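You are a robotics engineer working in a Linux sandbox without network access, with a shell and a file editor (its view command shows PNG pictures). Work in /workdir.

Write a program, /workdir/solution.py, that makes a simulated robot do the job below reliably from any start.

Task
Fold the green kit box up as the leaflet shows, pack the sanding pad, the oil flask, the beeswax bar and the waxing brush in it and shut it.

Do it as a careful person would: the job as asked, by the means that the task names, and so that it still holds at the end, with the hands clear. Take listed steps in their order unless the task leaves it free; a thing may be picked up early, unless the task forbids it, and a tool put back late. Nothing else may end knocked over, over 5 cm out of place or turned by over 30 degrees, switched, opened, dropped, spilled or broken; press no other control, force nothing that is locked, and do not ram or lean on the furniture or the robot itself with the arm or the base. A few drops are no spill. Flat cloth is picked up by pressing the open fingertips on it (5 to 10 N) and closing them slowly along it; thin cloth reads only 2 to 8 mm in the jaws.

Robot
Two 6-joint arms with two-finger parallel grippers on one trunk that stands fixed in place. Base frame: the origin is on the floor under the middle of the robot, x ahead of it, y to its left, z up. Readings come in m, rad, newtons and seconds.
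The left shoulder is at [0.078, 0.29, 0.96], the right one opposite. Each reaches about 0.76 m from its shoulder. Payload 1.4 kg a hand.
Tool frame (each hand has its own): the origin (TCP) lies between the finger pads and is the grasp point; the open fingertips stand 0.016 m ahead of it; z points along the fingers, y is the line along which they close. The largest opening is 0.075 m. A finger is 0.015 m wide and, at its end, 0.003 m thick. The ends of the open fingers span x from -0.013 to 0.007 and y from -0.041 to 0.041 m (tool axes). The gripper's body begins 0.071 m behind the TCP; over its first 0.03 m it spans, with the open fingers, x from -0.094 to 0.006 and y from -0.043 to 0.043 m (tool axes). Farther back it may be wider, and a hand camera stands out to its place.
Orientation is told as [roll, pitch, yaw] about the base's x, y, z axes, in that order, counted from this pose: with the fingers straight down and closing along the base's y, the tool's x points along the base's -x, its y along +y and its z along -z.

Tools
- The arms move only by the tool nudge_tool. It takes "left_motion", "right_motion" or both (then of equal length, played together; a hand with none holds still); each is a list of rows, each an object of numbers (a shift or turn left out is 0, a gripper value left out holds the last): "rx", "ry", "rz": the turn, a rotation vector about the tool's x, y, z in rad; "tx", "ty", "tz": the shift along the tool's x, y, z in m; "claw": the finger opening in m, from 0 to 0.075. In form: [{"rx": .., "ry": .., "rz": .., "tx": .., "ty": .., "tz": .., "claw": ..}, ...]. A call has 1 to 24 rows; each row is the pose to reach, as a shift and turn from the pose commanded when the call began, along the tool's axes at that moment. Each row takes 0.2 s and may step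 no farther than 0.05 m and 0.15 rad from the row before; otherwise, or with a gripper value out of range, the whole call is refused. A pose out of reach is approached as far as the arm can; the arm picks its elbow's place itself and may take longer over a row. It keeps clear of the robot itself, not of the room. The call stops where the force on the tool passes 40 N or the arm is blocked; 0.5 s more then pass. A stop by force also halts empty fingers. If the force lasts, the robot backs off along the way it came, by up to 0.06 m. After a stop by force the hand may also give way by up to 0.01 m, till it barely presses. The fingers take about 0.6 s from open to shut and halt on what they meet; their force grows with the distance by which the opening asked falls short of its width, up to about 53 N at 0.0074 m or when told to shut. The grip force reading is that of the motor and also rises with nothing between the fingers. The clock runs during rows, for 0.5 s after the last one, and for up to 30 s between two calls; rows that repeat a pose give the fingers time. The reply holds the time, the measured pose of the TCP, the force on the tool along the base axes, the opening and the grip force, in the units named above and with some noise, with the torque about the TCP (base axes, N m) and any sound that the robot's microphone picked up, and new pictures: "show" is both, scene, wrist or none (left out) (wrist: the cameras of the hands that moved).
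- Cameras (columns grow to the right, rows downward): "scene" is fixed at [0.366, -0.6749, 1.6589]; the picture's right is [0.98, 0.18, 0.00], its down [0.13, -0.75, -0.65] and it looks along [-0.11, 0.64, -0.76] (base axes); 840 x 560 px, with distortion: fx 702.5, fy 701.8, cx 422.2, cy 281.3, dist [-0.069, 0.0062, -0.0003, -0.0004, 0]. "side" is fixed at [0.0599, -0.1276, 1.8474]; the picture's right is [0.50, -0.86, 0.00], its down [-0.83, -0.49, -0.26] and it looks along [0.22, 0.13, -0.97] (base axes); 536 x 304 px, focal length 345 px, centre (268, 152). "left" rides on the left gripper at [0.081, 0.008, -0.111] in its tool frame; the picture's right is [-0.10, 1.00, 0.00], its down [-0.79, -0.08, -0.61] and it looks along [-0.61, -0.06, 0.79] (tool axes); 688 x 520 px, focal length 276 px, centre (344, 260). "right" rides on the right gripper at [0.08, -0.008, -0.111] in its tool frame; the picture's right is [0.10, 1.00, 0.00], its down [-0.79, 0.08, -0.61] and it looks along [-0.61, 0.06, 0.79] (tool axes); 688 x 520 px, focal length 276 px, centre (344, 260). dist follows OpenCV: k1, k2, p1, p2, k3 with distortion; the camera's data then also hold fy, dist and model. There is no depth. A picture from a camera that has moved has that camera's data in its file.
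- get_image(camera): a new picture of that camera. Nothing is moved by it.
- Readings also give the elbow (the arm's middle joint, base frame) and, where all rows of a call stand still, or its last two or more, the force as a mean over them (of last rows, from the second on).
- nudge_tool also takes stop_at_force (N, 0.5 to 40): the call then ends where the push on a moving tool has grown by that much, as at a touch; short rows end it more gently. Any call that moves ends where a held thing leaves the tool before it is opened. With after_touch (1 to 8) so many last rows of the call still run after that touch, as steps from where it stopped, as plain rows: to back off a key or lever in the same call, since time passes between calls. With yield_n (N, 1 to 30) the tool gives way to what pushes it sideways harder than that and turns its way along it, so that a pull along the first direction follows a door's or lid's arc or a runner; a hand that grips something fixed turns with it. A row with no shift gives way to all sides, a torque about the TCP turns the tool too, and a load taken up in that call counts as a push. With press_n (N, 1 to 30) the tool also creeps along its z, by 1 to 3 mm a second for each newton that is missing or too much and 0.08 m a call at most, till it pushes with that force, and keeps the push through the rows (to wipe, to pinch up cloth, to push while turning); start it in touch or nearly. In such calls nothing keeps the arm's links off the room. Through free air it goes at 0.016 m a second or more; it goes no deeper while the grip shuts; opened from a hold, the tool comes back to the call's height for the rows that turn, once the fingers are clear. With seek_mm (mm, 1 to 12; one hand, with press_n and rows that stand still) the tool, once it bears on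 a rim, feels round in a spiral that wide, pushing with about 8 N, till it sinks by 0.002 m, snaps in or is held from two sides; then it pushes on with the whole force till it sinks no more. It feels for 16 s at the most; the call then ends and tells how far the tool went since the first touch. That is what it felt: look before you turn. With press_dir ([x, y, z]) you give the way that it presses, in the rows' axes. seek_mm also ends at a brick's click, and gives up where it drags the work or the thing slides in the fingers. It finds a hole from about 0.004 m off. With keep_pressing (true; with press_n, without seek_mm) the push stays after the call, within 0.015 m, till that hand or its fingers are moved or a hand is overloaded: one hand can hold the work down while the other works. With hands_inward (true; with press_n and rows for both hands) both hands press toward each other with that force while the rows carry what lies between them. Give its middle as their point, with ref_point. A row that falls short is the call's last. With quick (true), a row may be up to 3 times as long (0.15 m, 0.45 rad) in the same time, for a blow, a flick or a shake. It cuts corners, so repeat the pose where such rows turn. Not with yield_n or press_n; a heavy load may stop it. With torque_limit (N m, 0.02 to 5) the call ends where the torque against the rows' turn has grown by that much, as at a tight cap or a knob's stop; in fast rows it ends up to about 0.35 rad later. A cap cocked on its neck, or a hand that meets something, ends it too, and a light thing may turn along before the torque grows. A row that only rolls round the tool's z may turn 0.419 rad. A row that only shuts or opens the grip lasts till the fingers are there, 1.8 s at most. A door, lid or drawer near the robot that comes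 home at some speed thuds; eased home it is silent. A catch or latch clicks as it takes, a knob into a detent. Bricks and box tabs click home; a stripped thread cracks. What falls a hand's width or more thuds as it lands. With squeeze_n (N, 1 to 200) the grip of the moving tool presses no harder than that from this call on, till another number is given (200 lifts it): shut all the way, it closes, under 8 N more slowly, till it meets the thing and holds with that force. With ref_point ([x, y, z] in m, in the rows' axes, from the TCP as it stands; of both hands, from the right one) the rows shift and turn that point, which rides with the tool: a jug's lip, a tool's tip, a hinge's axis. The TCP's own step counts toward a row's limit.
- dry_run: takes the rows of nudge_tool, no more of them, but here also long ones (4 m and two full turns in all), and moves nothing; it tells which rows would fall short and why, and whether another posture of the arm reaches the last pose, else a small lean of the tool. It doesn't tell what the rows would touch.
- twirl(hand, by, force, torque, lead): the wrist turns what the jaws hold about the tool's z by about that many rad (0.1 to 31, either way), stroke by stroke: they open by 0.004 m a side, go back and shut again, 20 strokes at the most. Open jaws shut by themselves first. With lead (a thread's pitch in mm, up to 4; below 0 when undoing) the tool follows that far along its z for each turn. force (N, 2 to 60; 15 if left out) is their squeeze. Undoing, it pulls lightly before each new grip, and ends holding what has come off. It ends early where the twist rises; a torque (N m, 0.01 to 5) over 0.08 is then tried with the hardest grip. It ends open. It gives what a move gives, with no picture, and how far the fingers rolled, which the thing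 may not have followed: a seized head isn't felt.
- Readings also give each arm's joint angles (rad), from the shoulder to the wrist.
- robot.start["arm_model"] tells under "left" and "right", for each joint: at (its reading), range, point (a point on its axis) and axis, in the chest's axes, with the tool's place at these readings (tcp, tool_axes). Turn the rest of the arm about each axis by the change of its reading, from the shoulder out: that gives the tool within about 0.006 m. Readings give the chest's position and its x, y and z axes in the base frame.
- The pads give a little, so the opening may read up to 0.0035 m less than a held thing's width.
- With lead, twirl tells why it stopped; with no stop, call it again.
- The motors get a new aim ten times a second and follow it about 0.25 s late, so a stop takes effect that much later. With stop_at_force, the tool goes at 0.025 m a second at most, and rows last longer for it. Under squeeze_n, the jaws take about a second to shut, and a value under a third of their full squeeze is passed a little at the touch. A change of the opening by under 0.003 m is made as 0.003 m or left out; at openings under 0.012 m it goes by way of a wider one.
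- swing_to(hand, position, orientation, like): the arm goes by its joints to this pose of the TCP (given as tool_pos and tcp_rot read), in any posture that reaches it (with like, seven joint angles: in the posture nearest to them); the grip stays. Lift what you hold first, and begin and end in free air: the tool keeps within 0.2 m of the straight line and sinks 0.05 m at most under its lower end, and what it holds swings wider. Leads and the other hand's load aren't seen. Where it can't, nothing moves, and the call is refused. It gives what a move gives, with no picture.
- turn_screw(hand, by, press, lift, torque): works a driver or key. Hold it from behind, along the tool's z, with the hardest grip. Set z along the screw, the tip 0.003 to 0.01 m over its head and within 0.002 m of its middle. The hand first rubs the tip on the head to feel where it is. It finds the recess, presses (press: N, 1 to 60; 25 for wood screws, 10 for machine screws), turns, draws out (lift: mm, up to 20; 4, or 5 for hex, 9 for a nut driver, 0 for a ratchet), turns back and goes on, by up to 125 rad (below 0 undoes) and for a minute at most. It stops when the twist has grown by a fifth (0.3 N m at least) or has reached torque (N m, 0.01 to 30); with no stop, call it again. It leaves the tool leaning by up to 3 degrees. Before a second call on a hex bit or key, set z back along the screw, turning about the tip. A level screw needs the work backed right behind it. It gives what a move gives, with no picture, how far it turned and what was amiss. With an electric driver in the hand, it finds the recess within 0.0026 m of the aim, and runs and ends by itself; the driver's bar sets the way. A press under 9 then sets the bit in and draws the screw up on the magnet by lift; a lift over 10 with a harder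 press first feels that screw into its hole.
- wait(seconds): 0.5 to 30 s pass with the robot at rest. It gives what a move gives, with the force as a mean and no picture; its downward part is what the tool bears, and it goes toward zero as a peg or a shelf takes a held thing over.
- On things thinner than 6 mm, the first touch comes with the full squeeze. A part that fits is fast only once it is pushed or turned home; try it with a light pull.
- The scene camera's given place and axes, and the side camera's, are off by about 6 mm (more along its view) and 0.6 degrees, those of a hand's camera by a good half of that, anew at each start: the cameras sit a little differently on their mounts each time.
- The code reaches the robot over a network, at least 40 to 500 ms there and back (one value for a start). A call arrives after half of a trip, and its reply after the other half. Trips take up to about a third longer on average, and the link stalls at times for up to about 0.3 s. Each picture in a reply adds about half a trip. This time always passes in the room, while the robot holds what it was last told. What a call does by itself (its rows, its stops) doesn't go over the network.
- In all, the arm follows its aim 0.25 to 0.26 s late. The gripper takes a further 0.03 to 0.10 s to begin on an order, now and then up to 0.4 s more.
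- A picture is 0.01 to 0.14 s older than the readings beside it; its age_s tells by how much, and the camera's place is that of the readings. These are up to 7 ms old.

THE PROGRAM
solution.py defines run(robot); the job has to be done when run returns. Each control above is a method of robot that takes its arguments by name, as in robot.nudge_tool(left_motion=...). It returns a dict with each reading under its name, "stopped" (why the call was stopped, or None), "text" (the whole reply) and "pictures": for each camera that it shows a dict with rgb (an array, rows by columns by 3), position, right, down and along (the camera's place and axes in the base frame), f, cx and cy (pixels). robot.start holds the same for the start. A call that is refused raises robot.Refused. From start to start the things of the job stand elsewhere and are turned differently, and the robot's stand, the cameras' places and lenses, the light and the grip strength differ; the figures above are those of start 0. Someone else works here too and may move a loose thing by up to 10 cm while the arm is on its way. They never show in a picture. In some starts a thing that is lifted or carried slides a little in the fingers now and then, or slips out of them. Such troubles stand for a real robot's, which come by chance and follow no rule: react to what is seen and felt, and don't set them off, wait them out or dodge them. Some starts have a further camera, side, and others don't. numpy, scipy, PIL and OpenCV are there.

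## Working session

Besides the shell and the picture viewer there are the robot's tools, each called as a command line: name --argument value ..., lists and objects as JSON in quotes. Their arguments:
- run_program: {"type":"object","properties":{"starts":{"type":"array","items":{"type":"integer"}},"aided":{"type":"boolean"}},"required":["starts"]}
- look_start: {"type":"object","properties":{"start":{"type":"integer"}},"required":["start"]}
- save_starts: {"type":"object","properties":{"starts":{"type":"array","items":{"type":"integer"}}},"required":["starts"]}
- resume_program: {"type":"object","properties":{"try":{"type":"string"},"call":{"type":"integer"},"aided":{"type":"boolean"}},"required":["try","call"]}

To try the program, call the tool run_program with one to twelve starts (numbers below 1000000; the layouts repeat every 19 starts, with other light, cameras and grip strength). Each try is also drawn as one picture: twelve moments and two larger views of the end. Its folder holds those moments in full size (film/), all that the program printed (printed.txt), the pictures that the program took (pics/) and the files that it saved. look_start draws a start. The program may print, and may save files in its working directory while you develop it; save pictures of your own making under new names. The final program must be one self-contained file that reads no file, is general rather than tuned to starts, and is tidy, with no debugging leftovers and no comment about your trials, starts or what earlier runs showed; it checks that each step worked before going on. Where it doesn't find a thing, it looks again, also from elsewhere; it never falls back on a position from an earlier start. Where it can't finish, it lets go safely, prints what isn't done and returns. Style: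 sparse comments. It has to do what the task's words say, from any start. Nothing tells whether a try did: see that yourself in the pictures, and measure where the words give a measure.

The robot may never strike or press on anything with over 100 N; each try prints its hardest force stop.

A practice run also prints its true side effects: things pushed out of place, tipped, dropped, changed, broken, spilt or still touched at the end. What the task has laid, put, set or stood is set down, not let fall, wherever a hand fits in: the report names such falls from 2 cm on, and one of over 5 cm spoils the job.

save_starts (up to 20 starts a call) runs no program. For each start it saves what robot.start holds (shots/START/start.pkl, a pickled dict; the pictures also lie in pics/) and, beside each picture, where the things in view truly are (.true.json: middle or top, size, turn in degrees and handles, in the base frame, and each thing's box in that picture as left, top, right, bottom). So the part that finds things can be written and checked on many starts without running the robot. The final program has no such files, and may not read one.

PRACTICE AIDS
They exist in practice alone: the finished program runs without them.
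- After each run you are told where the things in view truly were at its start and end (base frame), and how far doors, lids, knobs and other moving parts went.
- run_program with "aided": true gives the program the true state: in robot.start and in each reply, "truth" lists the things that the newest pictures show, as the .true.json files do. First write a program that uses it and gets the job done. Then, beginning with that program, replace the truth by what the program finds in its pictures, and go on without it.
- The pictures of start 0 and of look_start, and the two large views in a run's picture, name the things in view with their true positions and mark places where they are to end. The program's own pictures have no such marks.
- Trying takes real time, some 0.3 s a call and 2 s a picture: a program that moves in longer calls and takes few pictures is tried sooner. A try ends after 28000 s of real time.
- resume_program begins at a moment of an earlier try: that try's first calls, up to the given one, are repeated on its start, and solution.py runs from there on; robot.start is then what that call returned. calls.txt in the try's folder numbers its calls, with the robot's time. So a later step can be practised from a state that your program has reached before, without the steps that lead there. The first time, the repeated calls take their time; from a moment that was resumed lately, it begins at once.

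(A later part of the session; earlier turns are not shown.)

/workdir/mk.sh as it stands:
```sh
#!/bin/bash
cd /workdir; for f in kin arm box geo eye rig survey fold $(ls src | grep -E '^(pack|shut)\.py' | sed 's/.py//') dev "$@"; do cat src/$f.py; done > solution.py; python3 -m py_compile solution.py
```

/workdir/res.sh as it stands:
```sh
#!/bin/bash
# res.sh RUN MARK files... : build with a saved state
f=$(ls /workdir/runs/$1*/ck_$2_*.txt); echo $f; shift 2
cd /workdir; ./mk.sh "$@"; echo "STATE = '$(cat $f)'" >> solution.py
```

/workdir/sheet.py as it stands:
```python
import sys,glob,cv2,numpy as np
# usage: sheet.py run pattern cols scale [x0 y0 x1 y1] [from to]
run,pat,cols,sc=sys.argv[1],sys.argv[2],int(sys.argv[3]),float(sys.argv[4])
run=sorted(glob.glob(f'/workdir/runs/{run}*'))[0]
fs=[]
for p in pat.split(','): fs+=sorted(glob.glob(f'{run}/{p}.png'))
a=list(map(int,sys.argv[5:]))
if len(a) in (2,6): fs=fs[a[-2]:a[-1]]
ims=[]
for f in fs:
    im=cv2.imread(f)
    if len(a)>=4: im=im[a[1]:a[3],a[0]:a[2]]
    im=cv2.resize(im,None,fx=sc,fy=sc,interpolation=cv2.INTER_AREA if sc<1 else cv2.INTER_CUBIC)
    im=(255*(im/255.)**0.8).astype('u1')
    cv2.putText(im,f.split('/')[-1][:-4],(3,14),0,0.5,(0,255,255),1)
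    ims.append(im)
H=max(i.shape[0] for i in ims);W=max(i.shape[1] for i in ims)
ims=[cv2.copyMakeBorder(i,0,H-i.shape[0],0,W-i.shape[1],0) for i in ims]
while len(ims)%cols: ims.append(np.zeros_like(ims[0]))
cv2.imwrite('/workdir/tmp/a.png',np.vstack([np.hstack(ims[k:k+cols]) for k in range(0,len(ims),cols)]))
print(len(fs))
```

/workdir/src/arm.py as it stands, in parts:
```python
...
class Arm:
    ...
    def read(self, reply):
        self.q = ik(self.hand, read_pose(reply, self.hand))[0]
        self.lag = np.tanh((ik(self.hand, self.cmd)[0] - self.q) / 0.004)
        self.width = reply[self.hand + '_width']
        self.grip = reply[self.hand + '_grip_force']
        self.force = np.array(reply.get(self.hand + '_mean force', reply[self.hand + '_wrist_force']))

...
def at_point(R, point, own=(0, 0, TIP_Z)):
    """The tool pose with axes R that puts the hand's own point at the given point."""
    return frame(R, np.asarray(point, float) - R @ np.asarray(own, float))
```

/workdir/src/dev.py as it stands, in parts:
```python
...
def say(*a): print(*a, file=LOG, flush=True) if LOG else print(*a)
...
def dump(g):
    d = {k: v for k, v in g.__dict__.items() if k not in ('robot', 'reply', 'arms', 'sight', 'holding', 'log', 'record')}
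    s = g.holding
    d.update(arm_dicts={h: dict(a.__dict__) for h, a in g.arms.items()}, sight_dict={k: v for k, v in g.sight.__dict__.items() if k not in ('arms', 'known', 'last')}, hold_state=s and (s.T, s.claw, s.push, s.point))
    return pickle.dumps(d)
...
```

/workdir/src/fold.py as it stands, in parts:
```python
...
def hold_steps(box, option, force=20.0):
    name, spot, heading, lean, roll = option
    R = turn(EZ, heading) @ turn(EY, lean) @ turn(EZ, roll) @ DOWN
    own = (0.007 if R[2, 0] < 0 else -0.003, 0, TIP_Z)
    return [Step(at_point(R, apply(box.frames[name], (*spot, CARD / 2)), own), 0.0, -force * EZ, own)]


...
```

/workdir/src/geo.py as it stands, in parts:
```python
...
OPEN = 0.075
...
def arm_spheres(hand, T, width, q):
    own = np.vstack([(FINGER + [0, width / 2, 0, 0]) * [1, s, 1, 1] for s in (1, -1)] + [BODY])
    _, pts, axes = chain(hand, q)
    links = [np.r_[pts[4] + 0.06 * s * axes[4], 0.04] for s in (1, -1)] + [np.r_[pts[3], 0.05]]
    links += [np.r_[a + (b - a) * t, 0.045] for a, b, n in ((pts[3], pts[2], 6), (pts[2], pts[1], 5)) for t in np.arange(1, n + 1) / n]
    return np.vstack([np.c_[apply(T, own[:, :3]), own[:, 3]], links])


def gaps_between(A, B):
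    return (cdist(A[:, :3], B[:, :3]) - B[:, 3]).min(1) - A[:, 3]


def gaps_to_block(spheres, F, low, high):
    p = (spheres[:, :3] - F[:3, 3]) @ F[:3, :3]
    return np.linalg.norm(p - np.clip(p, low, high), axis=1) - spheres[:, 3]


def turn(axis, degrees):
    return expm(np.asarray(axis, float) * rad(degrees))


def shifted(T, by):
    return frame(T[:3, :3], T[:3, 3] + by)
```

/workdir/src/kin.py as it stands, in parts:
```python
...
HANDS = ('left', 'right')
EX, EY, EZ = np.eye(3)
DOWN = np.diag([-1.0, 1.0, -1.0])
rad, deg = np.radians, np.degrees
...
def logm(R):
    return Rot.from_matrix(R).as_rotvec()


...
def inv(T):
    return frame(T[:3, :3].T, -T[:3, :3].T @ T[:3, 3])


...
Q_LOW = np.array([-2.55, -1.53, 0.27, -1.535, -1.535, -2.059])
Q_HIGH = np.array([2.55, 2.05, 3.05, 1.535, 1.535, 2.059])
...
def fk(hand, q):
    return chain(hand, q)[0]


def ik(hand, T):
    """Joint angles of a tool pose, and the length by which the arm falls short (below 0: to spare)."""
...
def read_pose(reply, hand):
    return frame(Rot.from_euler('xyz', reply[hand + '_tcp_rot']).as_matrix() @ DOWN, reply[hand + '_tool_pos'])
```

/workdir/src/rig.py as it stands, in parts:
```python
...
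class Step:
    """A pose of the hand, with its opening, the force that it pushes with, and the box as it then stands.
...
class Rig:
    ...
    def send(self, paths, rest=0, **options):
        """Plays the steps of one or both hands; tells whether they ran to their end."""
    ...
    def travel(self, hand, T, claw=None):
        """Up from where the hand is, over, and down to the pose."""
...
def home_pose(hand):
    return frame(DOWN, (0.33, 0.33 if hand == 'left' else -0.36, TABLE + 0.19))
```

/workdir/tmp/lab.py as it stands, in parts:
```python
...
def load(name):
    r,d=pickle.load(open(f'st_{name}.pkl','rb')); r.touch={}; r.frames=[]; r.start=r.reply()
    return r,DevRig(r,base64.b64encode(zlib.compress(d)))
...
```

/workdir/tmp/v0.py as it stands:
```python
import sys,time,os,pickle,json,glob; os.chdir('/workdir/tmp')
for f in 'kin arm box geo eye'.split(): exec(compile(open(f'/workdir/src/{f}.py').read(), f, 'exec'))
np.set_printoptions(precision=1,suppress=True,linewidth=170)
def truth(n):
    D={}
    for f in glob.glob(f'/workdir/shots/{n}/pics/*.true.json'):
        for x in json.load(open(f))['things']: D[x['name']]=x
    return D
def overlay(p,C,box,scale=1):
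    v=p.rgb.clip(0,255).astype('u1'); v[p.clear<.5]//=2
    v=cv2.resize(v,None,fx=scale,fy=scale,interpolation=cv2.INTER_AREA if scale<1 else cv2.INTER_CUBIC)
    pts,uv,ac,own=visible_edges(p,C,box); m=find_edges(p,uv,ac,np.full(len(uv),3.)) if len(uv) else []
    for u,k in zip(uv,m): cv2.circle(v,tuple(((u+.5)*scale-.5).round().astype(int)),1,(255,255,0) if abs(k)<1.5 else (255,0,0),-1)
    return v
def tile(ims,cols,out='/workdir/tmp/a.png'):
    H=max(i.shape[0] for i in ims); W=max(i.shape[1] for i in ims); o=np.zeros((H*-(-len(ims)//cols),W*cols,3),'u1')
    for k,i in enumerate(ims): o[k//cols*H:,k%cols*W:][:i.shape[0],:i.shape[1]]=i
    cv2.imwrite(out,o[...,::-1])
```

View /workdir/tmp/a.png

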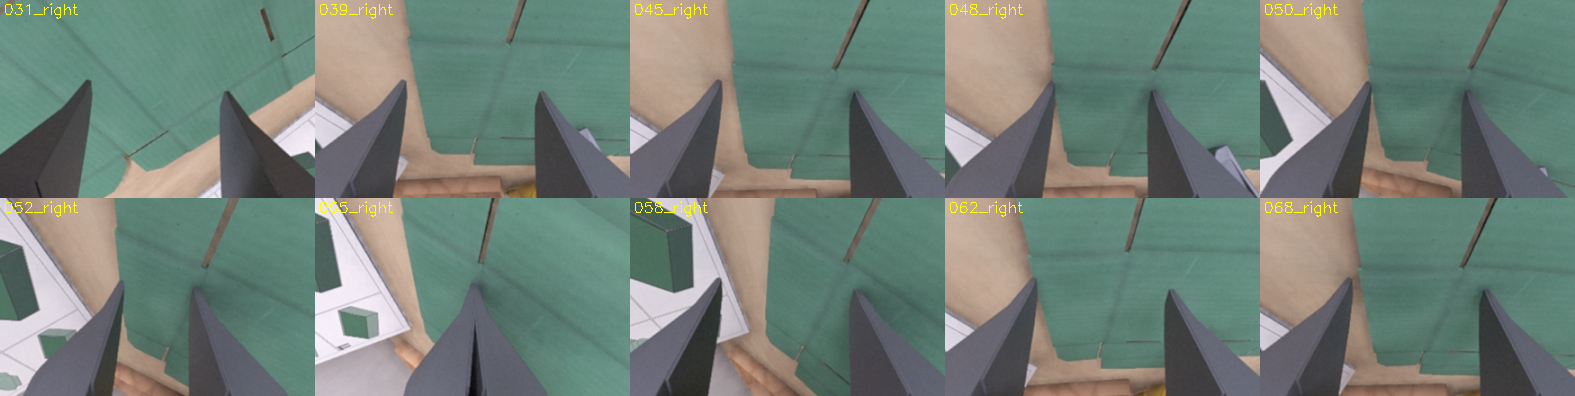

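```bash
cd /workdir; cat > tmp/blk.py <<'E'
exec(open('/workdir/tmp/v0.py').read())
for f in sorted(glob.glob('/workdir/runs/'+sys.argv[1]+'*/record.pkl')):
    R,_=pickle.load(open(f,'rb')); print(f); prev=None
    for r in R:
        for h,rows in r['rows'].items():
            T=read_pose(r['reply'],h); st=r['reply']['stopped']
            k=int(st.split('row ')[1].split()[0])-1 if st else -1
            C=rows[k][0]; D=inv(T)@C; off=np.linalg.norm(D[:3,3])*1000
            if st or off>float(sys.argv[2]): print(r['call'],h[0],len(rows),f"dt {r['reply']['time']-prev['reply']['time']:.1f} off {off:.0f} {deg(np.linalg.norm(logm(D[:3,:3]))):.0f}",(C[:3,3]-T[:3,3])*1000,'dq',deg(ik(h,C)[0]-ik(h,T)[0]),'F',np.array(r['reply'][h+'_wrist_force']),'STOP %d'%(k+1) if st else '')
        prev=r
E
python3 tmp/blk.py 019 45 | cut -c1-170 | head -100
```

```text
/workdir/runs/019_start0/record.pkl
29 l 6 dt 1.8 off 83 16 [-71.   18.5 -37.9] dq [-0.2  4.9  2.3  8.6 -3.1  0.5] F [-4.4  1.1 25.9] 
36 r 6 dt 1.8 off 127 17 [ -49.8  -58.8 -101.5] dq [ 0.1  7.5  4.7  4.7  5.  -0.8] F [-0.3  0.3 18.7] 
38 r 1 dt 5.8 off 128 18 [ -50.7  -60.  -101.3] dq [ 0.2  7.2  4.9  5.1  5.5 -1.1] F [ 2.9  0.7 18.5] 
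40 r 5 dt 2.6 off 115 18 [-52.3 -57.3 -85. ] dq [ 0.4  5.5  3.3  9.   3.3 -0.8] F [ 3.1  1.9 13.1] 
42 r 4 dt 2.0 off 128 21 [-59.3 -62.  -94.7] dq [ 0.4  5.3  3.1 12.3  1.4  0.3] F [-1.  -0.9  1.3] STOP 4
44 r 7 dt 2.8 off 106 17 [-43.9 -52.9 -80.3] dq [-0.2  4.4  2.3 10.6 -0.2  1.2] F [0.6 0.6 0. ] STOP 7
46 r 3 dt 1.9 off 148 25 [ -70.4  -60.4 -115.8] dq [ 0.4  6.6  2.3 15.5 -2.4  2.2] F [-1.8 -2.3  2.1] STOP 3
55 r 6 dt 1.8 off 119 17 [-34.6 -64.4 -93.5] dq [-0.6  7.2  2.8  6.1  7.2 -1.2] F [ 3.2  3.6 19.7] 
57 r 1 dt 6.2 off 119 17 [-35.2 -64.  -93.6] dq [-0.5  7.1  2.9  6.1  7.5 -1.4] F [ 0.   1.1 18.6] 
59 r 5 dt 2.3 off 123 20 [-49.5 -68.8 -88.5] dq [ 0.1  5.1  4.  10.2  5.5 -1.1] F [-4.6 -4.9  4.5] STOP 5
61 r 6 dt 2.6 off 117 19 [-52.7 -61.5 -85. ] dq [-0.1  4.7  3.5 10.4  0.9  0.8] F [1.6 1.6 0.9] STOP 6
63 r 6 dt 2.5 off 109 19 [-49.5 -55.8 -79.9] dq [ 0.   3.9  2.5 12.2 -0.5  1.2] F [0.1 0.2 1.6] STOP 6
65 r 3 dt 1.9 off 149 24 [ -73.5  -64.4 -112.9] dq [ 0.4  6.2  3.8 13.7 -2.7  1.6] F [ 0.6 -0.1  1.4] STOP 3
74 r 6 dt 1.9 off 115 16 [-30.9 -60.1 -93.5] dq [-0.7  7.2  3.3  3.8  6.7 -0.4] F [ 1.2  2.  20.3] 
76 r 1 dt 5.7 off 116 16 [-31.8 -60.2 -93.8] dq [-0.5  7.3  3.   4.6  7.1 -1.5] F [-3.7 -2.1 18.4] 
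78 r 5 dt 1.8 off 114 18 [-45.8 -63.1 -83.2] dq [ 0.   5.1  3.6  8.9  4.4 -0.6] F [ 4.2  2.6 14.8] 
80 r 4 dt 2.6 off 128 22 [-55.2 -67.5 -94.2] dq [ 0.1  4.8  3.1 13.5  1.8  0.5] F [ 1.4 -0.2  0.4] STOP 4
82 r 7 dt 2.8 off 106 18 [-43.3 -53.  -80.5] dq [-0.1  4.2  2.3 11.  -0.7  1.3] F [-0.6 -2.3  1.4] STOP 7
84 r 3 dt 1.8 off 149 25 [ -67.6  -61.6 -118.1] dq [ 0.3  6.7  2.3 15.6 -3.4  2. ] F [ 0.5 -0.6  2.3] STOP 3
115 l 6 dt 7.4 off 81 18 [-49.6  13.5 -63.2] dq [-0.8  6.1 -0.7 12.7 -3.9  1.4] F [ 0.7 -2.  -4.2] 
116 l 15 dt 3.6 off 92 19 [-60.6  14.6 -67.5] dq [ 0.9  6.1  1.  14.7 -6.6  6.8] F [-1.5 -0.4  3. ] 
117 l 6 dt 1.8 off 101 19 [-82.5  21.2 -54.2] dq [ 1.9  5.5  3.1 11.8 -7.3  5.3] F [-1.5  1.   1.3] 
118 r 13 dt 2.8 off 36 3 [  0.8   1.2 -36.4] dq [ 0.8  2.3  4.9 -8.5  2.6  0.8] F [-2.  -5.3 -1. ] STOP 11
121 r 1 dt 0.9 off 54 1 [ -3.7  -4.7 -53.9] dq [ 0.7  4.6  4.9 -9.1  1.5  0.7] F [0.8 0.8 2.2] 
122 r 1 dt 0.8 off 54 1 [ -3.5  -4.5 -54.1] dq [ 0.6  4.7  4.7 -9.1  1.4  0.7] F [1.4 0.4 1.1] 
123 r 5 dt 0.8 off 137 14 [ -34.3  -65.2 -115.2] dq [ 0.6 11.3  8.  -5.1 -1.3  1.6] F [ 0.6 -0.5  2.3] 
125 r 1 dt 5.4 off 136 14 [ -35.   -64.3 -114.6] dq [ 0.7 11.3  7.9 -5.  -1.2  1.7] F [-0.7 -0.9  0.4] 
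127 r 5 dt 1.8 off 131 14 [ -29.6  -59.4 -113.2] dq [-0.  10.9  7.8 -4.7 -0.8  0.6] F [ -6.4 -10.6   0.1] 
129 r 4 dt 1.5 off 136 14 [ -29.8  -59.5 -118.1] dq [-0.4  9.9 10.4 -6.2 -0.1  0.2] F [-5.5 -7.8 -1.8] 
131 r 4 dt 1.6 off 142 15 [ -31.9  -64.7 -122.8] dq [ -0.6   3.5  23.6 -12.2   1.1  -0.2] F [-5.5 -6.6  0.2] 
133 r 1 dt 1.4 off 128 12 [ -27.6  -56.9 -111.5] dq [ -0.6   2.1  23.6 -13.6   1.1   0.1] F [-4.1 -5.2 -0.8] 
134 r 6 dt 1.2 off 86 13 [-23.6 -41.5 -71.5] dq [-0.5 -2.8 23.4 -8.2 -0.6  0.8] F [-5.9 -7.8 -4.6] 
137 r 13 dt 4.0 off 122 15 [ -29.1  -51.  -106.9] dq [ 0.4  8.1  7.2 -0.6 -1.5  2.2] F [0.3 1.8 5.1] 
139 r 1 dt 1.0 off 117 14 [ -27.2  -48.2 -102.7] dq [ 0.3  8.   6.6 -0.7 -1.6  2.2] F [0.7 2.3 2.5] 
140 r 1 dt 0.8 off 115 14 [ -29.   -48.7 -100.3] dq [ 0.2  8.4  5.9 -0.7 -2.3  2.3] F [-0.2  0.6  1.4] 
141 r 1 dt 0.8 off 110 13 [-28.1 -46.9 -95.1] dq [ 0.3  7.9  6.  -1.1 -2.   2.3] F [-2.4 -6.2  0.1] 
142 r 5 dt 1.6 off 117 15 [-40.1 -69.8 -85. ] dq [ 0.5  7.6  7.9 -1.1 -2.6  2.2] F [-1.9 -5.7  2.7] 
144 r 1 dt 5.4 off 112 14 [-38.9 -65.6 -81.7] dq [ 0.6  7.3  7.8 -1.7 -2.6  1.9] F [-0.2 -1.5  2.3] 
146 r 5 dt 1.8 off 107 13 [-35.7 -59.3 -81.2] dq [ 0.2  7.2  7.9 -2.2 -1.9  0.9] F [-4.4 -8.6  0. ] 
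148 r 4 dt 1.6 off 110 14 [-35.8 -59.3 -85.1] dq [-0.1  6.9  9.2 -2.5 -0.8  0.6] F [-3.6 -4.1  0.7] 
150 r 4 dt 1.6 off 118 14 [-37.5 -63.3 -92.2] dq [-0.5  1.4 21.8 -9.3 -0.3  0.4] F [-4.8 -6.7 -0.7] 
152 r 1 dt 1.4 off 115 13 [-33.3 -61.4 -91.1] dq [-0.5  1.4 21.  -9.5  0.9  0.3] F [ -6.3 -10.    0.3] 
153 r 6 dt 1.8 off 89 12 [-21.6 -37.6 -77.8] dq [-0.3  0.3 18.3 -7.1  0.3  0.7] F [ 6.9  9.1 -0.1] 
156 r 13 dt 3.9 off 119 14 [ -27.5  -50.5 -104.6] dq [ 0.2  7.8  7.4 -1.  -1.9  2. ] F [1.5 2.9 3.3] 
158 r 1 dt 1.1 off 116 14 [ -26.6  -48.4 -101.7] dq [ 0.1  7.7  7.1 -1.2 -1.9  2. ] F [1.1 1.4 2.6] 
159 r 1 dt 1.0 off 114 14 [-28.6 -49.9 -97.9] dq [ 0.2  7.7  6.7 -1.2 -2.3  2.1] F [-2.8 -7.6  0.8] 
160 r 1 dt 0.8 off 114 14 [-28.9 -49.8 -97.9] dq [ 0.2  7.8  6.6 -1.1 -2.3  2.1] F [0.4 0.3 1.6] 
161 r 5 dt 1.6 off 117 15 [-39.8 -68.7 -86.4] dq [ 0.6  7.9  7.7 -1.3 -2.4  2.1] F [-0.6  0.2  1.2] 
163 r 1 dt 5.4 off 113 14 [-38.2 -64.9 -83.7] dq [ 0.6  7.8  7.3 -1.5 -2.4  1.9] F [-0.1  0.2  1.3] 
165 r 5 dt 1.8 off 106 13 [-34.1 -59.1 -81.5] dq [-0.   7.4  7.7 -2.2 -2.   0.9] F [-5.8 -9.6  0.4] 
167 r 4 dt 1.6 off 110 14 [-34.9 -59.4 -85.5] dq [-0.3  6.8  9.6 -3.  -1.2  0.3] F [ -8.2 -11.2   0.8] 
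169 r 4 dt 1.6 off 117 14 [-37.3 -63.4 -90.4] dq [-0.6  2.5 19.1 -7.6 -0.4  0.2] F [-7.4 -9.7  1. ] 
171 r 1 dt 1.6 off 115 13 [-36.2 -62.1 -89.5] dq [-0.5  1.2 21.4 -9.4  0.   0.4] F [-5.8 -7.2  0.4] 
172 r 6 dt 1.8 off 93 12 [-22.  -38.9 -81.9] dq [-0.3  0.2 19.4 -7.8  0.3  0.8] F [5.6 7.5 0.1] 
175 r 17 dt 5.8 off 146 15 [ -24.2  -47.  -136.3] dq [-0.3  8.9  7.7 -1.7  1.7 -0.2] F [-2.6 -3.7  3.4] 
177 r 1 dt 1.1 off 146 15 [ -24.1  -47.  -136.2] dq [-0.3  8.9  7.6 -1.7  1.7 -0.2] F [-2.5 -3.9  4.7] 
178 r 1 dt 0.8 off 166 17 [ -28.2  -57.8 -153.5] dq [-0.5 10.2  8.1 -0.7  1.9 -0.4] F [-1.8 -1.6  7.5] 
179 r 1 dt 0.8 off 164 17 [ -29.   -58.  -150.8] dq [-0.5  9.9  7.9 -0.4  2.  -0.4] F [-2.6 -2.3  7. ] 
180 r 1 dt 0.8 off 130 14 [ -25.   -47.9 -118.7] dq [-0.5  7.7  6.3  0.1  1.3 -0.7] F [-3.8 -3.7  1. ] 
181 r 4 dt 1.4 off 101 12 [-27.4 -42.6 -87.5] dq [ 1.   6.2  5.5 -0.6 -0.5  3.7] F [ 1.9  6.7 -2.9] 
182 r 1 dt 0.8 off 105 14 [-25.1 -45.3 -90.8] dq [ 0.6  6.3  4.9  1.5 -0.8  3.6] F [ 1.7  4.9 -0.5] 
183 r 1 dt 0.8 off 93 12 [-21.3 -37.3 -83. ] dq [ 0.4  6.2  3.8  1.5 -0.7  3. ] F [-0.3 -2.5 -2.9] 
184 r 1 dt 0.8 off 96 12 [-21.5 -37.  -86. ] dq [ 0.3  6.3  4.2  1.  -1.2  2.4] F [-0.8  0.  -2.8] 
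185 r 1 dt 0.8 off 95 12 [-20.8 -35.8 -86. ] dq [ 0.3  6.3  4.1  1.  -1.1  2.3] F [-0.2 -0.6 -3.7] 
186 r 1 dt 0.8 off 96 12 [-19.8 -34.6 -87. ] dq [ 0.2  6.5  4.1  0.9 -1.   2.2] F [-1.4 -1.1 -3.3] 
187 r 1 dt 0.8 off 100 13 [-19.8 -35.6 -91.4] dq [ 0.2  6.9  4.2  0.9 -0.7  2.2] F [-1.9 -1.3 -2.3] 
188 r 1 dt 0.8 off 113 14 [ -21.9  -38.5 -104.1] dq [ 0.2  8.3  4.3  0.6 -1.   2. ] F [-3.2 -4.3  1.2] 
189 r 1 dt 0.9 off 112 13 [ -21.9  -39.2 -103. ] dq [ 0.1  8.   4.6  0.2 -1.   1.9] F [-2.9 -6.6  0. ] 
190 r 1 dt 0.8 off 112 13 [ -21.6  -38.2 -103.3] dq [ 0.2  8.1  4.7 -0.4 -0.5  1.8] F [-2.  -5.6  0.3] 
191 r 1 dt 0.8 off 113 13 [ -21.   -39.9 -103.7] dq [ 0.   8.1  4.6  0.1 -0.5  1.5] F [-3.9 -4.7 -0.1] 
192 r 1 dt 0.8 off 114 14 [ -20.7  -41.1 -104.6] dq [-0.2  8.2  4.3  0.9 -0.8  1.2] F [-3.4 -5.3  0.4] 
193 r 1 dt 0.9 off 116 14 [ -21.1  -41.7 -105.8] dq [-0.2  8.2  4.7  0.4 -0.5  1.4] F [-2.5 -5.9  0.5] 
194 r 1 dt 0.8 off 117 13 [ -19.9  -43.5 -106.3] dq [-0.2  8.3  4.8  0.1  0.3  1. ] F [-2.5 -4.1 -0.1] 
195 r 1 dt 0.8 off 118 14 [ -22.2  -46.5 -105.7] dq [-0.1  8.2  4.9  0.3  0.5  0.8] F [-2.9 -4.8  0.7] 
196 r 1 dt 0.8 off 120 14 [ -26.   -50.3 -105.3] dq [-0.1  8.4  5.1  0.3  0.4  1. ] F [-1.8 -2.8  0.2] 
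197 r 1 dt 0.8 off 122 14 [ -29.3  -55.6 -104.3] dq [-0.1  8.4  5.8 -0.4  0.3  0.7] F [-1.5 -4.8  2.7] 
198 r 1 dt 0.8 off 125 14 [ -34.7  -61.  -103.4] dq [-0.1  8.4  6.4 -0.7 -0.3  0.6] F [-1.6 -1.5  2.5] 
199 r 1 dt 0.9 off 123 14 [ -33.6  -62.5 -100.9] dq [-0.1  8.1  6.5 -0.7  0.5  1. ] F [-1.  -0.8  2.2] 
200 r 13 dt 3.2 off 101 13 [-22.5 -35.4 -92.4] dq [ 0.5  6.4  5.   0.3 -0.5  2.9] F [ 4.3  8.2 -0.3] 
/workdir/runs/019_start15/record.pkl
28 l 6 dt 2.0 off 103 17 [-69.9  39.5 -64.9] dq [-0.4  6.9  3.2  6.4 -6.2  2.4] F [-5.4  2.7 25.8] 
34 r 5 dt 1.8 off 104 13 [-46.7 -38.2 -84.5] dq [-0.4  6.9  5.2  0.2  3.  -0.6] F [-0.5  1.4 20.3] 
36 r 1 dt 6.1 off 104 13 [-49.  -38.2 -84. ] dq [-0.   6.8  5.3  0.7  3.8 -0.9] F [-5.  -2.1 19.7] 
38 r 5 dt 2.6 off 103 16 [-59.5 -40.8 -74.2] dq [0.5 6.1 3.7 5.4 3.3 0. ] F [ 1.7  0.4 16.1] 
40 r 4 dt 2.1 off 113 18 [-69.1 -45.3 -77.6] dq [ 0.   5.8  3.5  8.5 -0.4  0.3] F [ 1.9  0.4 15.3] 
42 r 4 dt 2.2 off 98 16 [-55.5 -45.6 -66.4] dq [-0.4  4.4  2.7  9.  -0.4  1. ] F [-1.7 -0.5 11.5] 
44 r 1 dt 2.3 off 136 23 [-84.9 -44.  -96.3] dq [ 0.4  5.3  3.6 14.2 -4.5  2.4] F [0.8 0.1 0.6] STOP 1
53 r 6 dt 2.1 off 90 11 [-36.  -34.7 -75.1] dq [-0.3  6.8  3.   0.7  4.  -0.5] F [-0.2  0.2 20.2] 
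55 r 1 dt 6.1 off 91 12 [-38.1 -35.  -74.8] dq [-0.1  6.7  3.   1.3  4.5 -0.8] F [-0.9 -0.1 18.8] 
57 r 5 dt 2.8 off 88 13 [-50.  -35.  -63.4] dq [0.3 5.  3.1 4.9 2.8 0.3] F [ 2.4 -0.1 13.3] 
59 r 4 dt 2.4 off 109 18 [-70.1 -41.9 -71.9] dq [0.5 4.6 3.8 9.4 0.5 0.8] F [1.6 1.4 0.7] STOP 4
61 r 6 dt 2.9 off 111 19 [-72.1 -43.1 -71.8] dq [ 0.3  4.1  3.2 11.7 -1.6  1.7] F [-0.8 -0.7  0.8] STOP 6
63 r 3 dt 2.2 off 151 26 [ -98.5  -46.2 -104.4] dq [ 0.7  6.8  3.1 15.6 -4.4  2.7] F [1.5 0.3 1.6] STOP 3
72 r 5 dt 1.7 off 93 11 [-38.1 -34.7 -77. ] dq [-0.2  6.5  4.3 -0.5  3.7 -0.4] F [-3.3 -0.8 20.4] 
74 r 1 dt 6.2 off 94 12 [-40.4 -36.  -76.7] dq [-0.1  6.4  4.4  0.2  4.1 -0.7] F [-4.7 -2.6 20.1] 
76 r 5 dt 2.1 off 90 13 [-51.  -36.3 -65.2] dq [0.5 5.  3.8 4.1 3.1 0.2] F [ 4.4  2.5 14.4] 
78 r 4 dt 2.5 off 113 19 [-71.8 -44.6 -74.6] dq [ 0.5  5.   3.5 10.2  0.4  0.7] F [ 2.   0.6 -0.7] STOP 4
80 r 6 dt 3.0 off 109 19 [-69.9 -43.3 -70.9] dq [ 0.2  4.3  2.4 12.5 -2.2  1.8] F [0.7 0.9 0.9] STOP 6
82 r 3 dt 2.2 off 150 26 [ -98.8  -45.3 -104. ] dq [ 0.8  6.9  3.1 15.6 -5.1  2.8] F [1.  1.1 1.9] STOP 3
```

```bash
cd /workdir; grep -A12 "lift the" runs/019_start5/log.txt | cut -c1-150 | grep -v "fold the\|holder"; grep -A11 "lift the right" runs/019_start15/log.txt | cut -c1-150;  grep -A11 "lift the left" runs/019_start0/log.txt | cut -c1-150 | head -12; grep "lift the right\|fold the right" runs/019_start0/log.txt; head -30 runs/017_start15/printed.txt | grep -i holder
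```

```text
l lift the left side ((0.03, 0, 0, 0, 50), ('base', (0, -0.05), -108, 46, 90)) cost 6.5 reach 0.0 {}
  32 look left 0.99 [-0.5  0.6  0.7]  | 0.348 0.140 -154  TRUE  | 0.353 0.142 -154
   33 l  err [-1.5  0.9 -1.2] load [0.1 0.2 1. ] w 75/-1 g 0  | 0.353 0.142 -154
   34 l  err [ 0.3 -1.2  1.2] load [-0.1  0.4  0.1] w 75/-1 g 0  | 0.353 0.142 -154
   35 l  err [-0.2  0.  -1. ] load [-0.1  0.3  0.7] w 75/-1 g 0  | 0.353 0.142 -154
   36 l  err [-0.9 -1.4 -3.3] load [  1.    0.7 -16.1] w 75/74 g 0  | 0.353 0.142 -154
   38 l  err [-1.2 -1.2 -3.4] load [  1.    0.7 -16. ] w 64/74 g 10  | 0.353 0.142 -154
   40 l ls:17 err [ 3.2  0.4 -3.1] load [  0.6   0.7 -14.4] w 54/-1 g 6 ls=15 | 0.353 0.142 -154
   42 l ls:33 err [ 2.9  1.2 -5.7] load [ -2.1   1.1 -11.6] w 44/-1 g 0 ls=6 | 0.353 0.142 -154
   44 l ls:50 err [-13.6   2.5 -18.1] load [-2.6  2.4 -7.4] w 0/-1 g 0 ls=6 | 0.353 0.142 -154
False ls=6 | 0.353 0.142 -154
l lift the left side ((0.03, 0, 0, 0, 50), None) cost -2.8 reach 0.0 {}
  51 look left 0.99 [ 0.2 -0.5 -0. ] ls=6 | 0.348 0.140 -154  TRUE ls=6 | 0.353 0.142 -154
   52 l  err [ 0.1 -0.7 -0.1] load [ 0.1 -0.1  0. ] w 75/-1 g 0 ls=6 | 0.353 0.142 -154
   53 l  err [-0.5  2.9 -0.3] load [ 0.  -0.4  0.9] w 75/-1 g 0 ls=6 | 0.353 0.142 -154
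   54 l  err [-0.2  1.9 -0.9] load [-0.  -0.3  1.2] w 75/-1 g 0 ls=6 | 0.353 0.142 -154
   55 l  err [ 0.4  0.7 -3.9] load [  0.9   0.1 -15.1] w 74/74 g 0 ls=6 | 0.353 0.142 -154
   57 l  err [-1.3  0.  -3.7] load [  1.1   0.2 -15.6] w 62/74 g 10 ls=6 | 0.353 0.142 -154
   59 l ls:23 err [ 2.2  0.8 -3.3] load [  0.7   0.2 -15.1] w 55/-1 g 5 ls=23 | 0.353 0.142 -154
   61 l ls:40 err [ 4.7  0.6 -4.2] load [ -1.8   0.4 -13.1] w 49/-1 g 15 ls=36 | 0.353 0.142 -154
   63 l ls:56 err [ 4.6  0.5 -3.8] load [ -4.9   1.1 -12.6] w 46/-1 g 10 ls=52 | 0.353 0.142 -154
True ls=22 | 0.352 0.142 -154
--
r lift the right side ((0.055, 15, 180, 0, 43), ('base', (0, -0.03), 128, 38, 270)) cost 2.1 reach 0.1 {}
  100 look right 0.97 [-0.  -1.3 -0.2] ls=79 | 0.347 0.142 -154  TRUE ls=79 | 0.353 0.142 -154
   101 r  err [-2.3  2.2 -1.4] load [ 0.1 -1.2  1.8] w 74/-1 g 0 ls=79 | 0.353 0.142 -154
   102 r  err [-1.6  1.5 -0. ] load [ 0.4 -0.7  1.1] w 74/-1 g 0 ls=79 | 0.353 0.142 -154
   103 r  err [ 1.9 -2.4  0.1] load [ 0.1  0.3 -0.7] w 74/-1 g 0 ls=79 | 0.353 0.142 -154
   104 r  err [-4.3 -8.7 -4.2] load [ -1.4   0.1 -16.5] w 74/74 g 0 ls=79 | 0.353 0.142 -154
   106 r  err [-5.  -6.6 -3.8] load [ -1.1  -0.1 -16.7] w 60/74 g 9 ls=79 | 0.353 0.142 -154
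   108 r rs:17 err [-2.3  1.4 -3.4] load [ -1.3  -0.9 -16.6] w 51/-1 g 11 ls=79 rs=14 | 0.353 0.142 -154
   110 r rs:30 err [ 0.8  1.3 -6.2] load [ -1.8  -1.3 -15.5] w 38/-1 g 0 ls=79 rs=4 | 0.353 0.142 -154
   112 r rs:43 err [ 16.2   0.1 -17.8] load [ -3.7  -1.5 -13.3] w 0/-1 g 10 ls=79 rs=4 | 0.353 0.142 -154
False ls=79 rs=5 | 0.353 0.142 -154
r lift the right side ((0.03, 28, 180, 0, 50), None) cost -1.1 reach 0.3 {'box': -1}
  119 look right 0.98 [ 0.3  0.3 -0.1] ls=79 rs=5 | 0.347 0.141 -154  TRUE ls=79 rs=5 | 0.353 0.142 -154
   120 r  err [-4.5  3.2 -1.6] load [-0.5 -2.2  2.3] w 74/-1 g 0 ls=79 rs=5 | 0.353 0.142 -154
   121 r  err [-0.5 -3.3 -1.4] load [-0.2  0.2 -0.5] w 74/-1 g 0 ls=79 rs=5 | 0.353 0.142 -154
   122 r  err [ 4.4 -1.4  2.3] load [ 0.1  0.4 -0.8] w 74/-1 g 0 ls=79 rs=5 | 0.353 0.142 -154
   123 r  err [-3.1 -5.1 -4.2] load [ -1.6  -0.5 -16.6] w 74/74 g 0 ls=79 rs=5 | 0.353 0.142 -154
   125 r  err [-7.2 -2.8 -3.4] load [ -1.4  -0.6 -17.8] w 56/74 g 9 ls=79 rs=5 | 0.353 0.142 -154
   127 r rs:22 err [ 1.   0.9 -2.2] load [ -2.3  -0.8 -17.2] w 51/-1 g 10 ls=79 rs=20 | 0.353 0.142 -154
   129 r rs:38 err [ 1.2  1.1 -2.8] load [ -2.2  -0.8 -16.3] w 49/-1 g 10 ls=79 rs=36 | 0.353 0.142 -154
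   131 r rs:55 err [ 1.8  1.3 -3.8] load [ -1.7  -0.3 -16.8] w 48/-1 g 12 ls=79 rs=52 | 0.353 0.141 -154
True ls=79 rs=23 | 0.353 0.141 -154
r lift the right side ((0.055, 28, 0, 0, 50), None) cost -1.1 reach 0.0 {}
  115 look right 0.93 [12.4 -0.3 -0.9] ls=9 | 0.422 0.073 166  TRUE ls=10 | 0.419 0.073 166
   116 r  err [-8.4 -6.7 -2.9] load [ 1.8  2.  -2. ] w 74/-1 g 0 ls=10 | 0.419 0.073 166
   117 r  err [-3.4 -0.1  3.6] load [ 2.   2.8 -4. ] w 74/-1 g 0 ls=10 | 0.419 0.073 166
   118 r  err [-4.4 -3.9 -1.1] load [ 1.8  2.5 -3.1] w 74/-1 g 0 ls=10 | 0.419 0.073 166
   119 r  err [-6.1 -7.7 -4.8] load [  0.    2.3 -19.3] w 74/74 g 0 ls=10 | 0.419 0.073 166
   121 r  err [-2.7 -7.8 -4.6] load [ -0.6   1.9 -18.5] w 64/74 g 12 ls=10 | 0.418 0.074 166
   123 r rs:17 err [ 0.  -0.4 -4. ] load [ -1.1  -0.2 -13.5] w 63/-1 g 11 ls=10 rs=17 | 0.418 0.074 166
   125 r rs:34 err [-1.2  1.1 -4.8] load [ -0.2  -0.1 -15. ] w 56/-1 g 8 ls=10 rs=33 | 0.419 0.074 166
   127 r rs:50 err [-5.1  2.1 -6.7] load [  0.9   0.1 -16.5] w 49/-1 g 9 ls=10 rs=45 | 0.419 0.074 166
True ls=10 rs=17 | 0.420 0.072 167
   holder left tip err [-1.2  0.6  0.5] load [  1.1  -0.8 -23. ] F [-1.  -0.3 -0.5]
r lift the left side ((-0.055, -38, 180, 0, 43), ('base', (0, 0.03), 145, 38, 180)) cost 17.0 reach 0.5 {}
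  32 look right 0.84 [-1.  -1.   0.3]  | 0.364 0.188 178  TRUE  | 0.372 0.185 178
   33 r  err [-2.6  1.7  0.7] load [ 0.1 -0.7  0.6] w 75/-1 g 0  | 0.372 0.185 178
   34 r  err [0.2 3.9 0.2] load [-0.5 -1.4  0.9] w 75/-1 g 0  | 0.372 0.185 178
   35 r  err [ 2.1 -4.4 -2.3] load [-0.5 -0.4 -0. ] w 75/-1 g 0  | 0.372 0.185 178
   36 r  err [-0.  -7.8 -8.4] load [  1.    0.9 -16. ] w 75/74 g 0  | 0.373 0.185 178
   38 r  err [ 1.2 -6.5 -8.6] load [  1.    0.8 -16.5] w 58/74 g 10  | 0.373 0.185 178
   40 r ls:16 err [ 1.8 -2.1 -7.6] load [ -0.3  -1.7 -13.9] w 49/-1 g 8 ls=16 | 0.373 0.185 178
  STOPPED stopped in row 4 (right hand): the arm was blocked (hand on something outside); the commanded pose is now the measured one
  STOP call 42 right rows 4 q [ 45.6  52.5  88.1 -10.1 -11.9 -44.9] last [ 46.   57.8  91.2   2.2 -10.5 -44.6]
   42 r ls:30 err [5.4 5.2 1.3] load [0. 0. 0.] w 43/-1 g 0 ls=7 | 0.374 0.184 178
  STOPPED stopped in row 7 (right hand): the arm was blocked (hand on something outside); the commanded pose is now the measured one
r lift the right side ((0.055, 15, 0, 0, 43), ('base', (0, 0.03), 124, 46, 225)) cost 3.0 reach 0.9 {}
r lift the right side ((0.055, 15, 0, 0, 43), None) cost -0.4 reach 0.9 {}
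r lift the right side ((0.055, 15, 0, 0, 43), None) cost -0.4 reach 0.9 {}
r fold the right side ((0, -5, 42, 0), None) cost 0.1 reach 0.0 {}
```

```bash
cd /workdir; cat > tmp/gap.py <<'E'
exec(open('/workdir/tmp/v0.py').read())
R,_=pickle.load(open('/workdir/runs/019_start0/record.pkl','rb'))
for r in R:
    if r['call'] in (118,121,123,127,131,134,137,150,175,178,181,186,190,195,199):
        T=read_pose(r['reply'],'right'); q=ik('right',T)[0]; S=arm_spheres('right',T,r['reply']['right_width'],q)
        Tl=read_pose(r['reply'],'left'); L=arm_spheres('left',Tl,0,ik('left',Tl)[0])
        g=gaps_to_block(S,np.eye(4),(-.3,-.5,0),(.15,.5,.89))[:-5]; i=g.argmin()
        print(r['call'],T[:3,3]*1000,'q',deg(q),'stand',round(g.min()*1000),len(S)-i,S[i]*1000,'arm',round(gaps_between(S,L).min()*1000),'wrist',S[-14:-11,:3].ravel()*1000)
E
python3 tmp/gap.py; python3 sheet.py 019_start0 'film/*' 4 0.45 | tail -1
```

```text
118 [226.  148.6 827.8] q [ 69.1  45.3  75.8  42.   -5.8 -16. ] stand 18 79 [178.1 135.6 890.4  10.5] arm 47 wrist [ 207.1   85.7  982.5  248.   193.  1017.4  219.8  119.2 1070.8]
121 [229.9 153.7 810.8] q [ 69.3  46.4  78.1  36.8  -4.6 -15.8] stand 20 79 [180.1 139.6 871.7  10.5] arm 50 wrist [ 206.3   87.5  963.5  246.4  193.8 1001.9  218.   118.5 1052.8]
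123 [229.1 153.2 806.4] q [ 69.4  46.8  78.5  36.1  -4.6 -15.8] stand 19 79 [179.4 139.2 867.4  10.5] arm 51 wrist [ 205.8   87.3  959.2  245.9  193.7  997.4  217.6  118.5 1048.5]
127 [227.3 160.7 817.8] q [ 65.7  49.9  70.7  43.3 -17.3 -17.1] stand 46 25 [213.7 138.3 905.1  19. ] arm 44 wrist [ 235.5   88.5  969.5  283.   193.6 1002.7  250.8  122.4 1057.2]
131 [263.5 179.1 821. ] q [ 57.6  75.9  23.8  73.9 -37.5 -27.5] stand 101 6 [ 208.1  -67.  1024.3   45. ] arm 28 wrist [ 315.6  102.   962.4  379.6  202.6  975.8  343.1  145.3 1042.6]
134 [253.5 192.5 876.7] q [ 57.4  72.6  20.2  76.4 -44.1 -25.1] stand 62 118 [212.6 190.7 883.9   0.8] arm 35 wrist [ 315.8   99.6 1003.3  379.4  198.9 1025.8  340.1  137.6 1087.2]
137 [255.7 200.9 876.8] q [ 69.5  41.7  74.8  30.5  -1.7 -17.4] stand 47 85 [201.2 181.  913.6   9.6] arm 29 wrist [ 211.   104.4 1007.1  246.2  198.7 1072.4  214.5  113.8 1101.8]
150 [266.1 168.2 790.7] q [ 57.   76.8  28.6  70.9 -36.5 -28.5] stand 99 6 [ 210.9  -67.7 1020.2   45. ] arm 14 wrist [ 318.2   97.7  935.6  383.4  198.1  943.3  348.2  143.9 1013.3]
175 [389.2 227.3 906.1] q [ 54.1  44.3  78.2   0.5 -21.2 -26.3] stand 166 14 [336.9  83.2 977.4  40. ] arm 6 wrist [ 336.9   83.2  977.4  375.3  136.2 1078.   319.8   59.4 1068.1]
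178 [391.3 230.9 901.8] q [ 54.1  45.3  78.3  -1.5 -21.4 -26.3] stand 165 14 [338.8  85.6 970.6  40. ] arm 5 wrist [ 338.8   85.6  970.6  376.1  137.3 1072.3  320.7   60.6 1060.7]
181 [224.3 230.3 856.8] q [ 71.9  35.8 103.6 -15.2  -6.8 -15.3] stand 18 25 [182.8 166.5 906.9  19. ] arm 62 wrist [ 186.2   87.1  936.1  207.1  151.3 1035.3  177.7   61.  1027.3]
186 [239.2 224.4 895.1] q [ 69.8  31.1 101.6  -9.1  -8.6 -16.1] stand 53 25 [197.5 160.2 944.5  19. ] arm 59 wrist [ 199.9   80.7  972.9  222.9  143.2 1072.7  190.2   54.2 1063.9]
190 [267.1 225.  892.1] q [ 66.5  33.5  98.7  -8.3 -11.3 -18.2] stand 70 14 [225.7  81.5 969.5  40. ] arm 49 wrist [ 225.7   81.5  969.5  252.3  142.7 1069.2  214.5   55.7 1060.5]
195 [308.1 208.8 868.1] q [ 62.4  37.2  96.1  -6.  -10.8 -20.4] stand 84 14 [255.8  73.7 954.   40. ] arm 34 wrist [ 255.8   73.7  954.   289.5  138.1 1049.5  245.3   53.7 1046.6]
199 [311.1 177.2 804.7] q [ 60.8  42.6  96.3  -1.8 -10.3 -21.5] stand 74 14 [261.   59.1 914.1  40. ] arm 57 wrist [ 261.    59.1  914.1  304.   135.9  995.7  257.9   53.6 1009.1]
12
```

View /workdir/tmp/a.png

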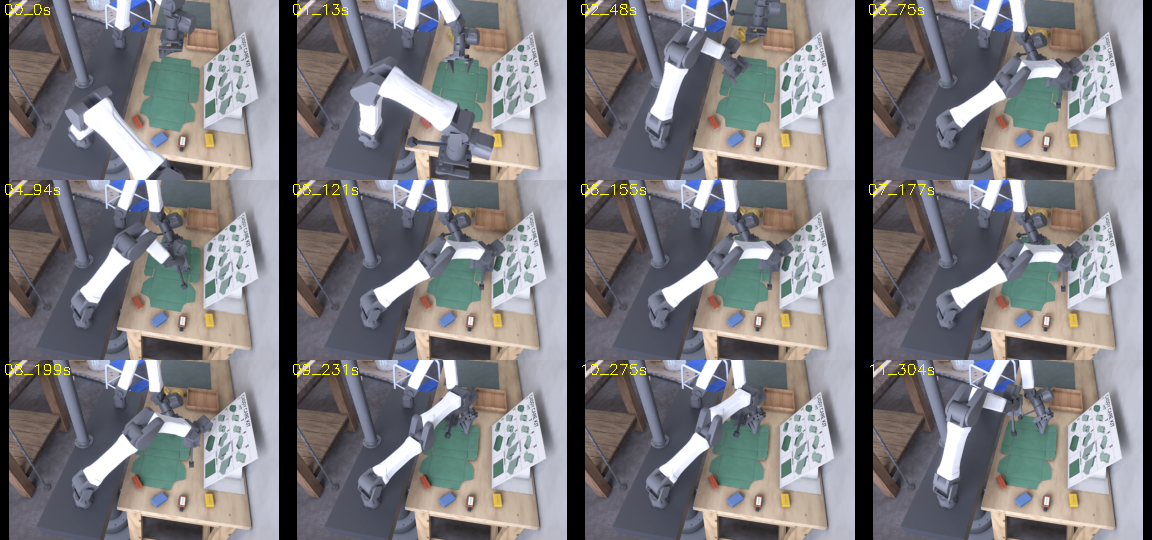

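```bash
cd /workdir; python3 - <<'E'
import pickle,glob,collections,re
for f in sorted(glob.glob('/workdir/runs/019*/record.pkl')):
    R,_=pickle.load(open(f,'rb'))
    for r in R:
        t=[l for l in r['reply']['text'].split('\n') if not re.match(r'(time|left|right|chest|stops so far)[_ :]',l) and 'hand on something' not in l]
        if t: print(f[-22:-11],r['call'],t, [k for k in r['reply'] if not re.match('(left|right|chest)',k)] if r['call']<121 else '')
E
```

```text
/019_start0 118 ["stopped in row 11 (right hand): the arm was blocked (arm near the robot's body); the commanded pose is now the measured one"] ['stopped', 'text', 'time', 'stops so far', 'stopped in row 11 (right hand)', 'truth']
```

```bash
cd /workdir; cat > src/p2.py <<'E'

def play(g):
    for h in HANDS: g.arms[h].bias=np.zeros(6)
    rng=np.random.default_rng(0); out=[]; R=g.robot.robot
    for h in HANDS:
        a=g.arms[h]; n=0
        while n<110:
            T=at_point(turn(EZ,rng.uniform(0,360))@turn(EY,rng.uniform(0,50))@turn(EZ,rng.uniform(0,360))@DOWN,(rng.uniform(.14,.3),rng.uniform(-.2,.35),rng.uniform(.66,.85)))
            q,sh=ik(h,T)
            if sh>-.02 or (q<Q_LOW+.1).any() or (q>Q_HIGH-.1).any(): continue
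            gap=gaps_to_block(arm_spheres(h,T,OPEN,q),np.eye(4),(-0.3,-0.5,0),(0.15,0.5,0.89))[:-5].min()
            if not -0.02<gap<0.06: continue
            n+=1; c=a.cmd; rows=a.rows([(shifted(T,(.12,0,.05)),None),(T,None)]); a.cmd=c
            try: t=R.dry_run(**{h+'_motion':rows})['text']
            except R.Refused as e: t='refused '+str(e)
            out.append((h,T,gap,t))
    pickle.dump(out,open('dry.pkl','wb'))
    Arm.stretch=lambda s,q,o: 0
    for h,head,lean,roll,where in (('right',-110,46,90,(0,-.03)),('right',-110,30,0,(0,-.03)),('right',-110,46,90,(0,-.345)),('left',130,46,180,(0,-.03))):
        s,=hold_steps(g.box,('base',where,head,lean,roll),1.0); a=g.arms[h]
        g.travel(h,shifted(s.T,.012*EZ),0.0)
        for f in (0,6,10,13,16,19,22,25,28,31):
            ok=g.send({h:[Step(s.T,None,s.push*f,s.point)]},rest=4); D=inv(fk(h,a.q))@a.cmd
            say(h,lean,roll,where,f,'off',round(np.linalg.norm(D[:3,3])*1000),round(deg(np.linalg.norm(logm(D[:3,:3])))),deg(ik(h,a.cmd)[0]-a.q),a.force)
            if not ok: break
        g.send({h:[Step(s.T,None,s.push*f*k*ok,s.point) for k in (.7,.4,0)]+[Step(shifted(s.T,.03*EZ))]}); g.travel(h,home_pose(h))
E
./res.sh 019_start15 cal p2
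```

```text
/workdir/runs/019_start15/ck_cal_26.txt
```

```bash
cd /workdir; sed -n 1,45p runs/019_start15/calls.txt | cut -c1-100
```

```text
1 5.2 s nudge_tool
2 6.5 s nudge_tool
3 6.8 s get_image
4 7.2 s get_image
5 10.4 s nudge_tool
6 10.6 s get_image
7 14.8 s nudge_tool
8 15.0 s get_image
9 19.1 s nudge_tool
10 19.3 s get_image
11 23.8 s nudge_tool
12 24.0 s get_image
13 26.5 s nudge_tool
14 26.8 s get_image
15 31.4 s nudge_tool
16 35.1 s nudge_tool
17 35.3 s get_image
18 39.4 s nudge_tool
19 39.7 s get_image
20 43.7 s nudge_tool
21 44.0 s get_image
22 48.3 s nudge_tool
23 48.5 s get_image
24 51.2 s nudge_tool
25 51.4 s get_image
26 56.2 s nudge_tool
27 69.9 s nudge_tool
28 71.9 s nudge_tool
29 75.9 s nudge_tool
30 76.1 s get_image
31 77.3 s nudge_tool
32 78.3 s nudge_tool
33 79.2 s nudge_tool
34 81.0 s nudge_tool
35 81.2 s get_image
36 87.1 s nudge_tool
37 87.3 s get_image
38 89.7 s nudge_tool
39 90.1 s get_image
40 91.8 s nudge_tool
41 92.0 s get_image
42 94.0 s nudge_tool
43 94.3 s get_image
44 96.3 s nudge_tool
45 98.4 s nudge_tool
```

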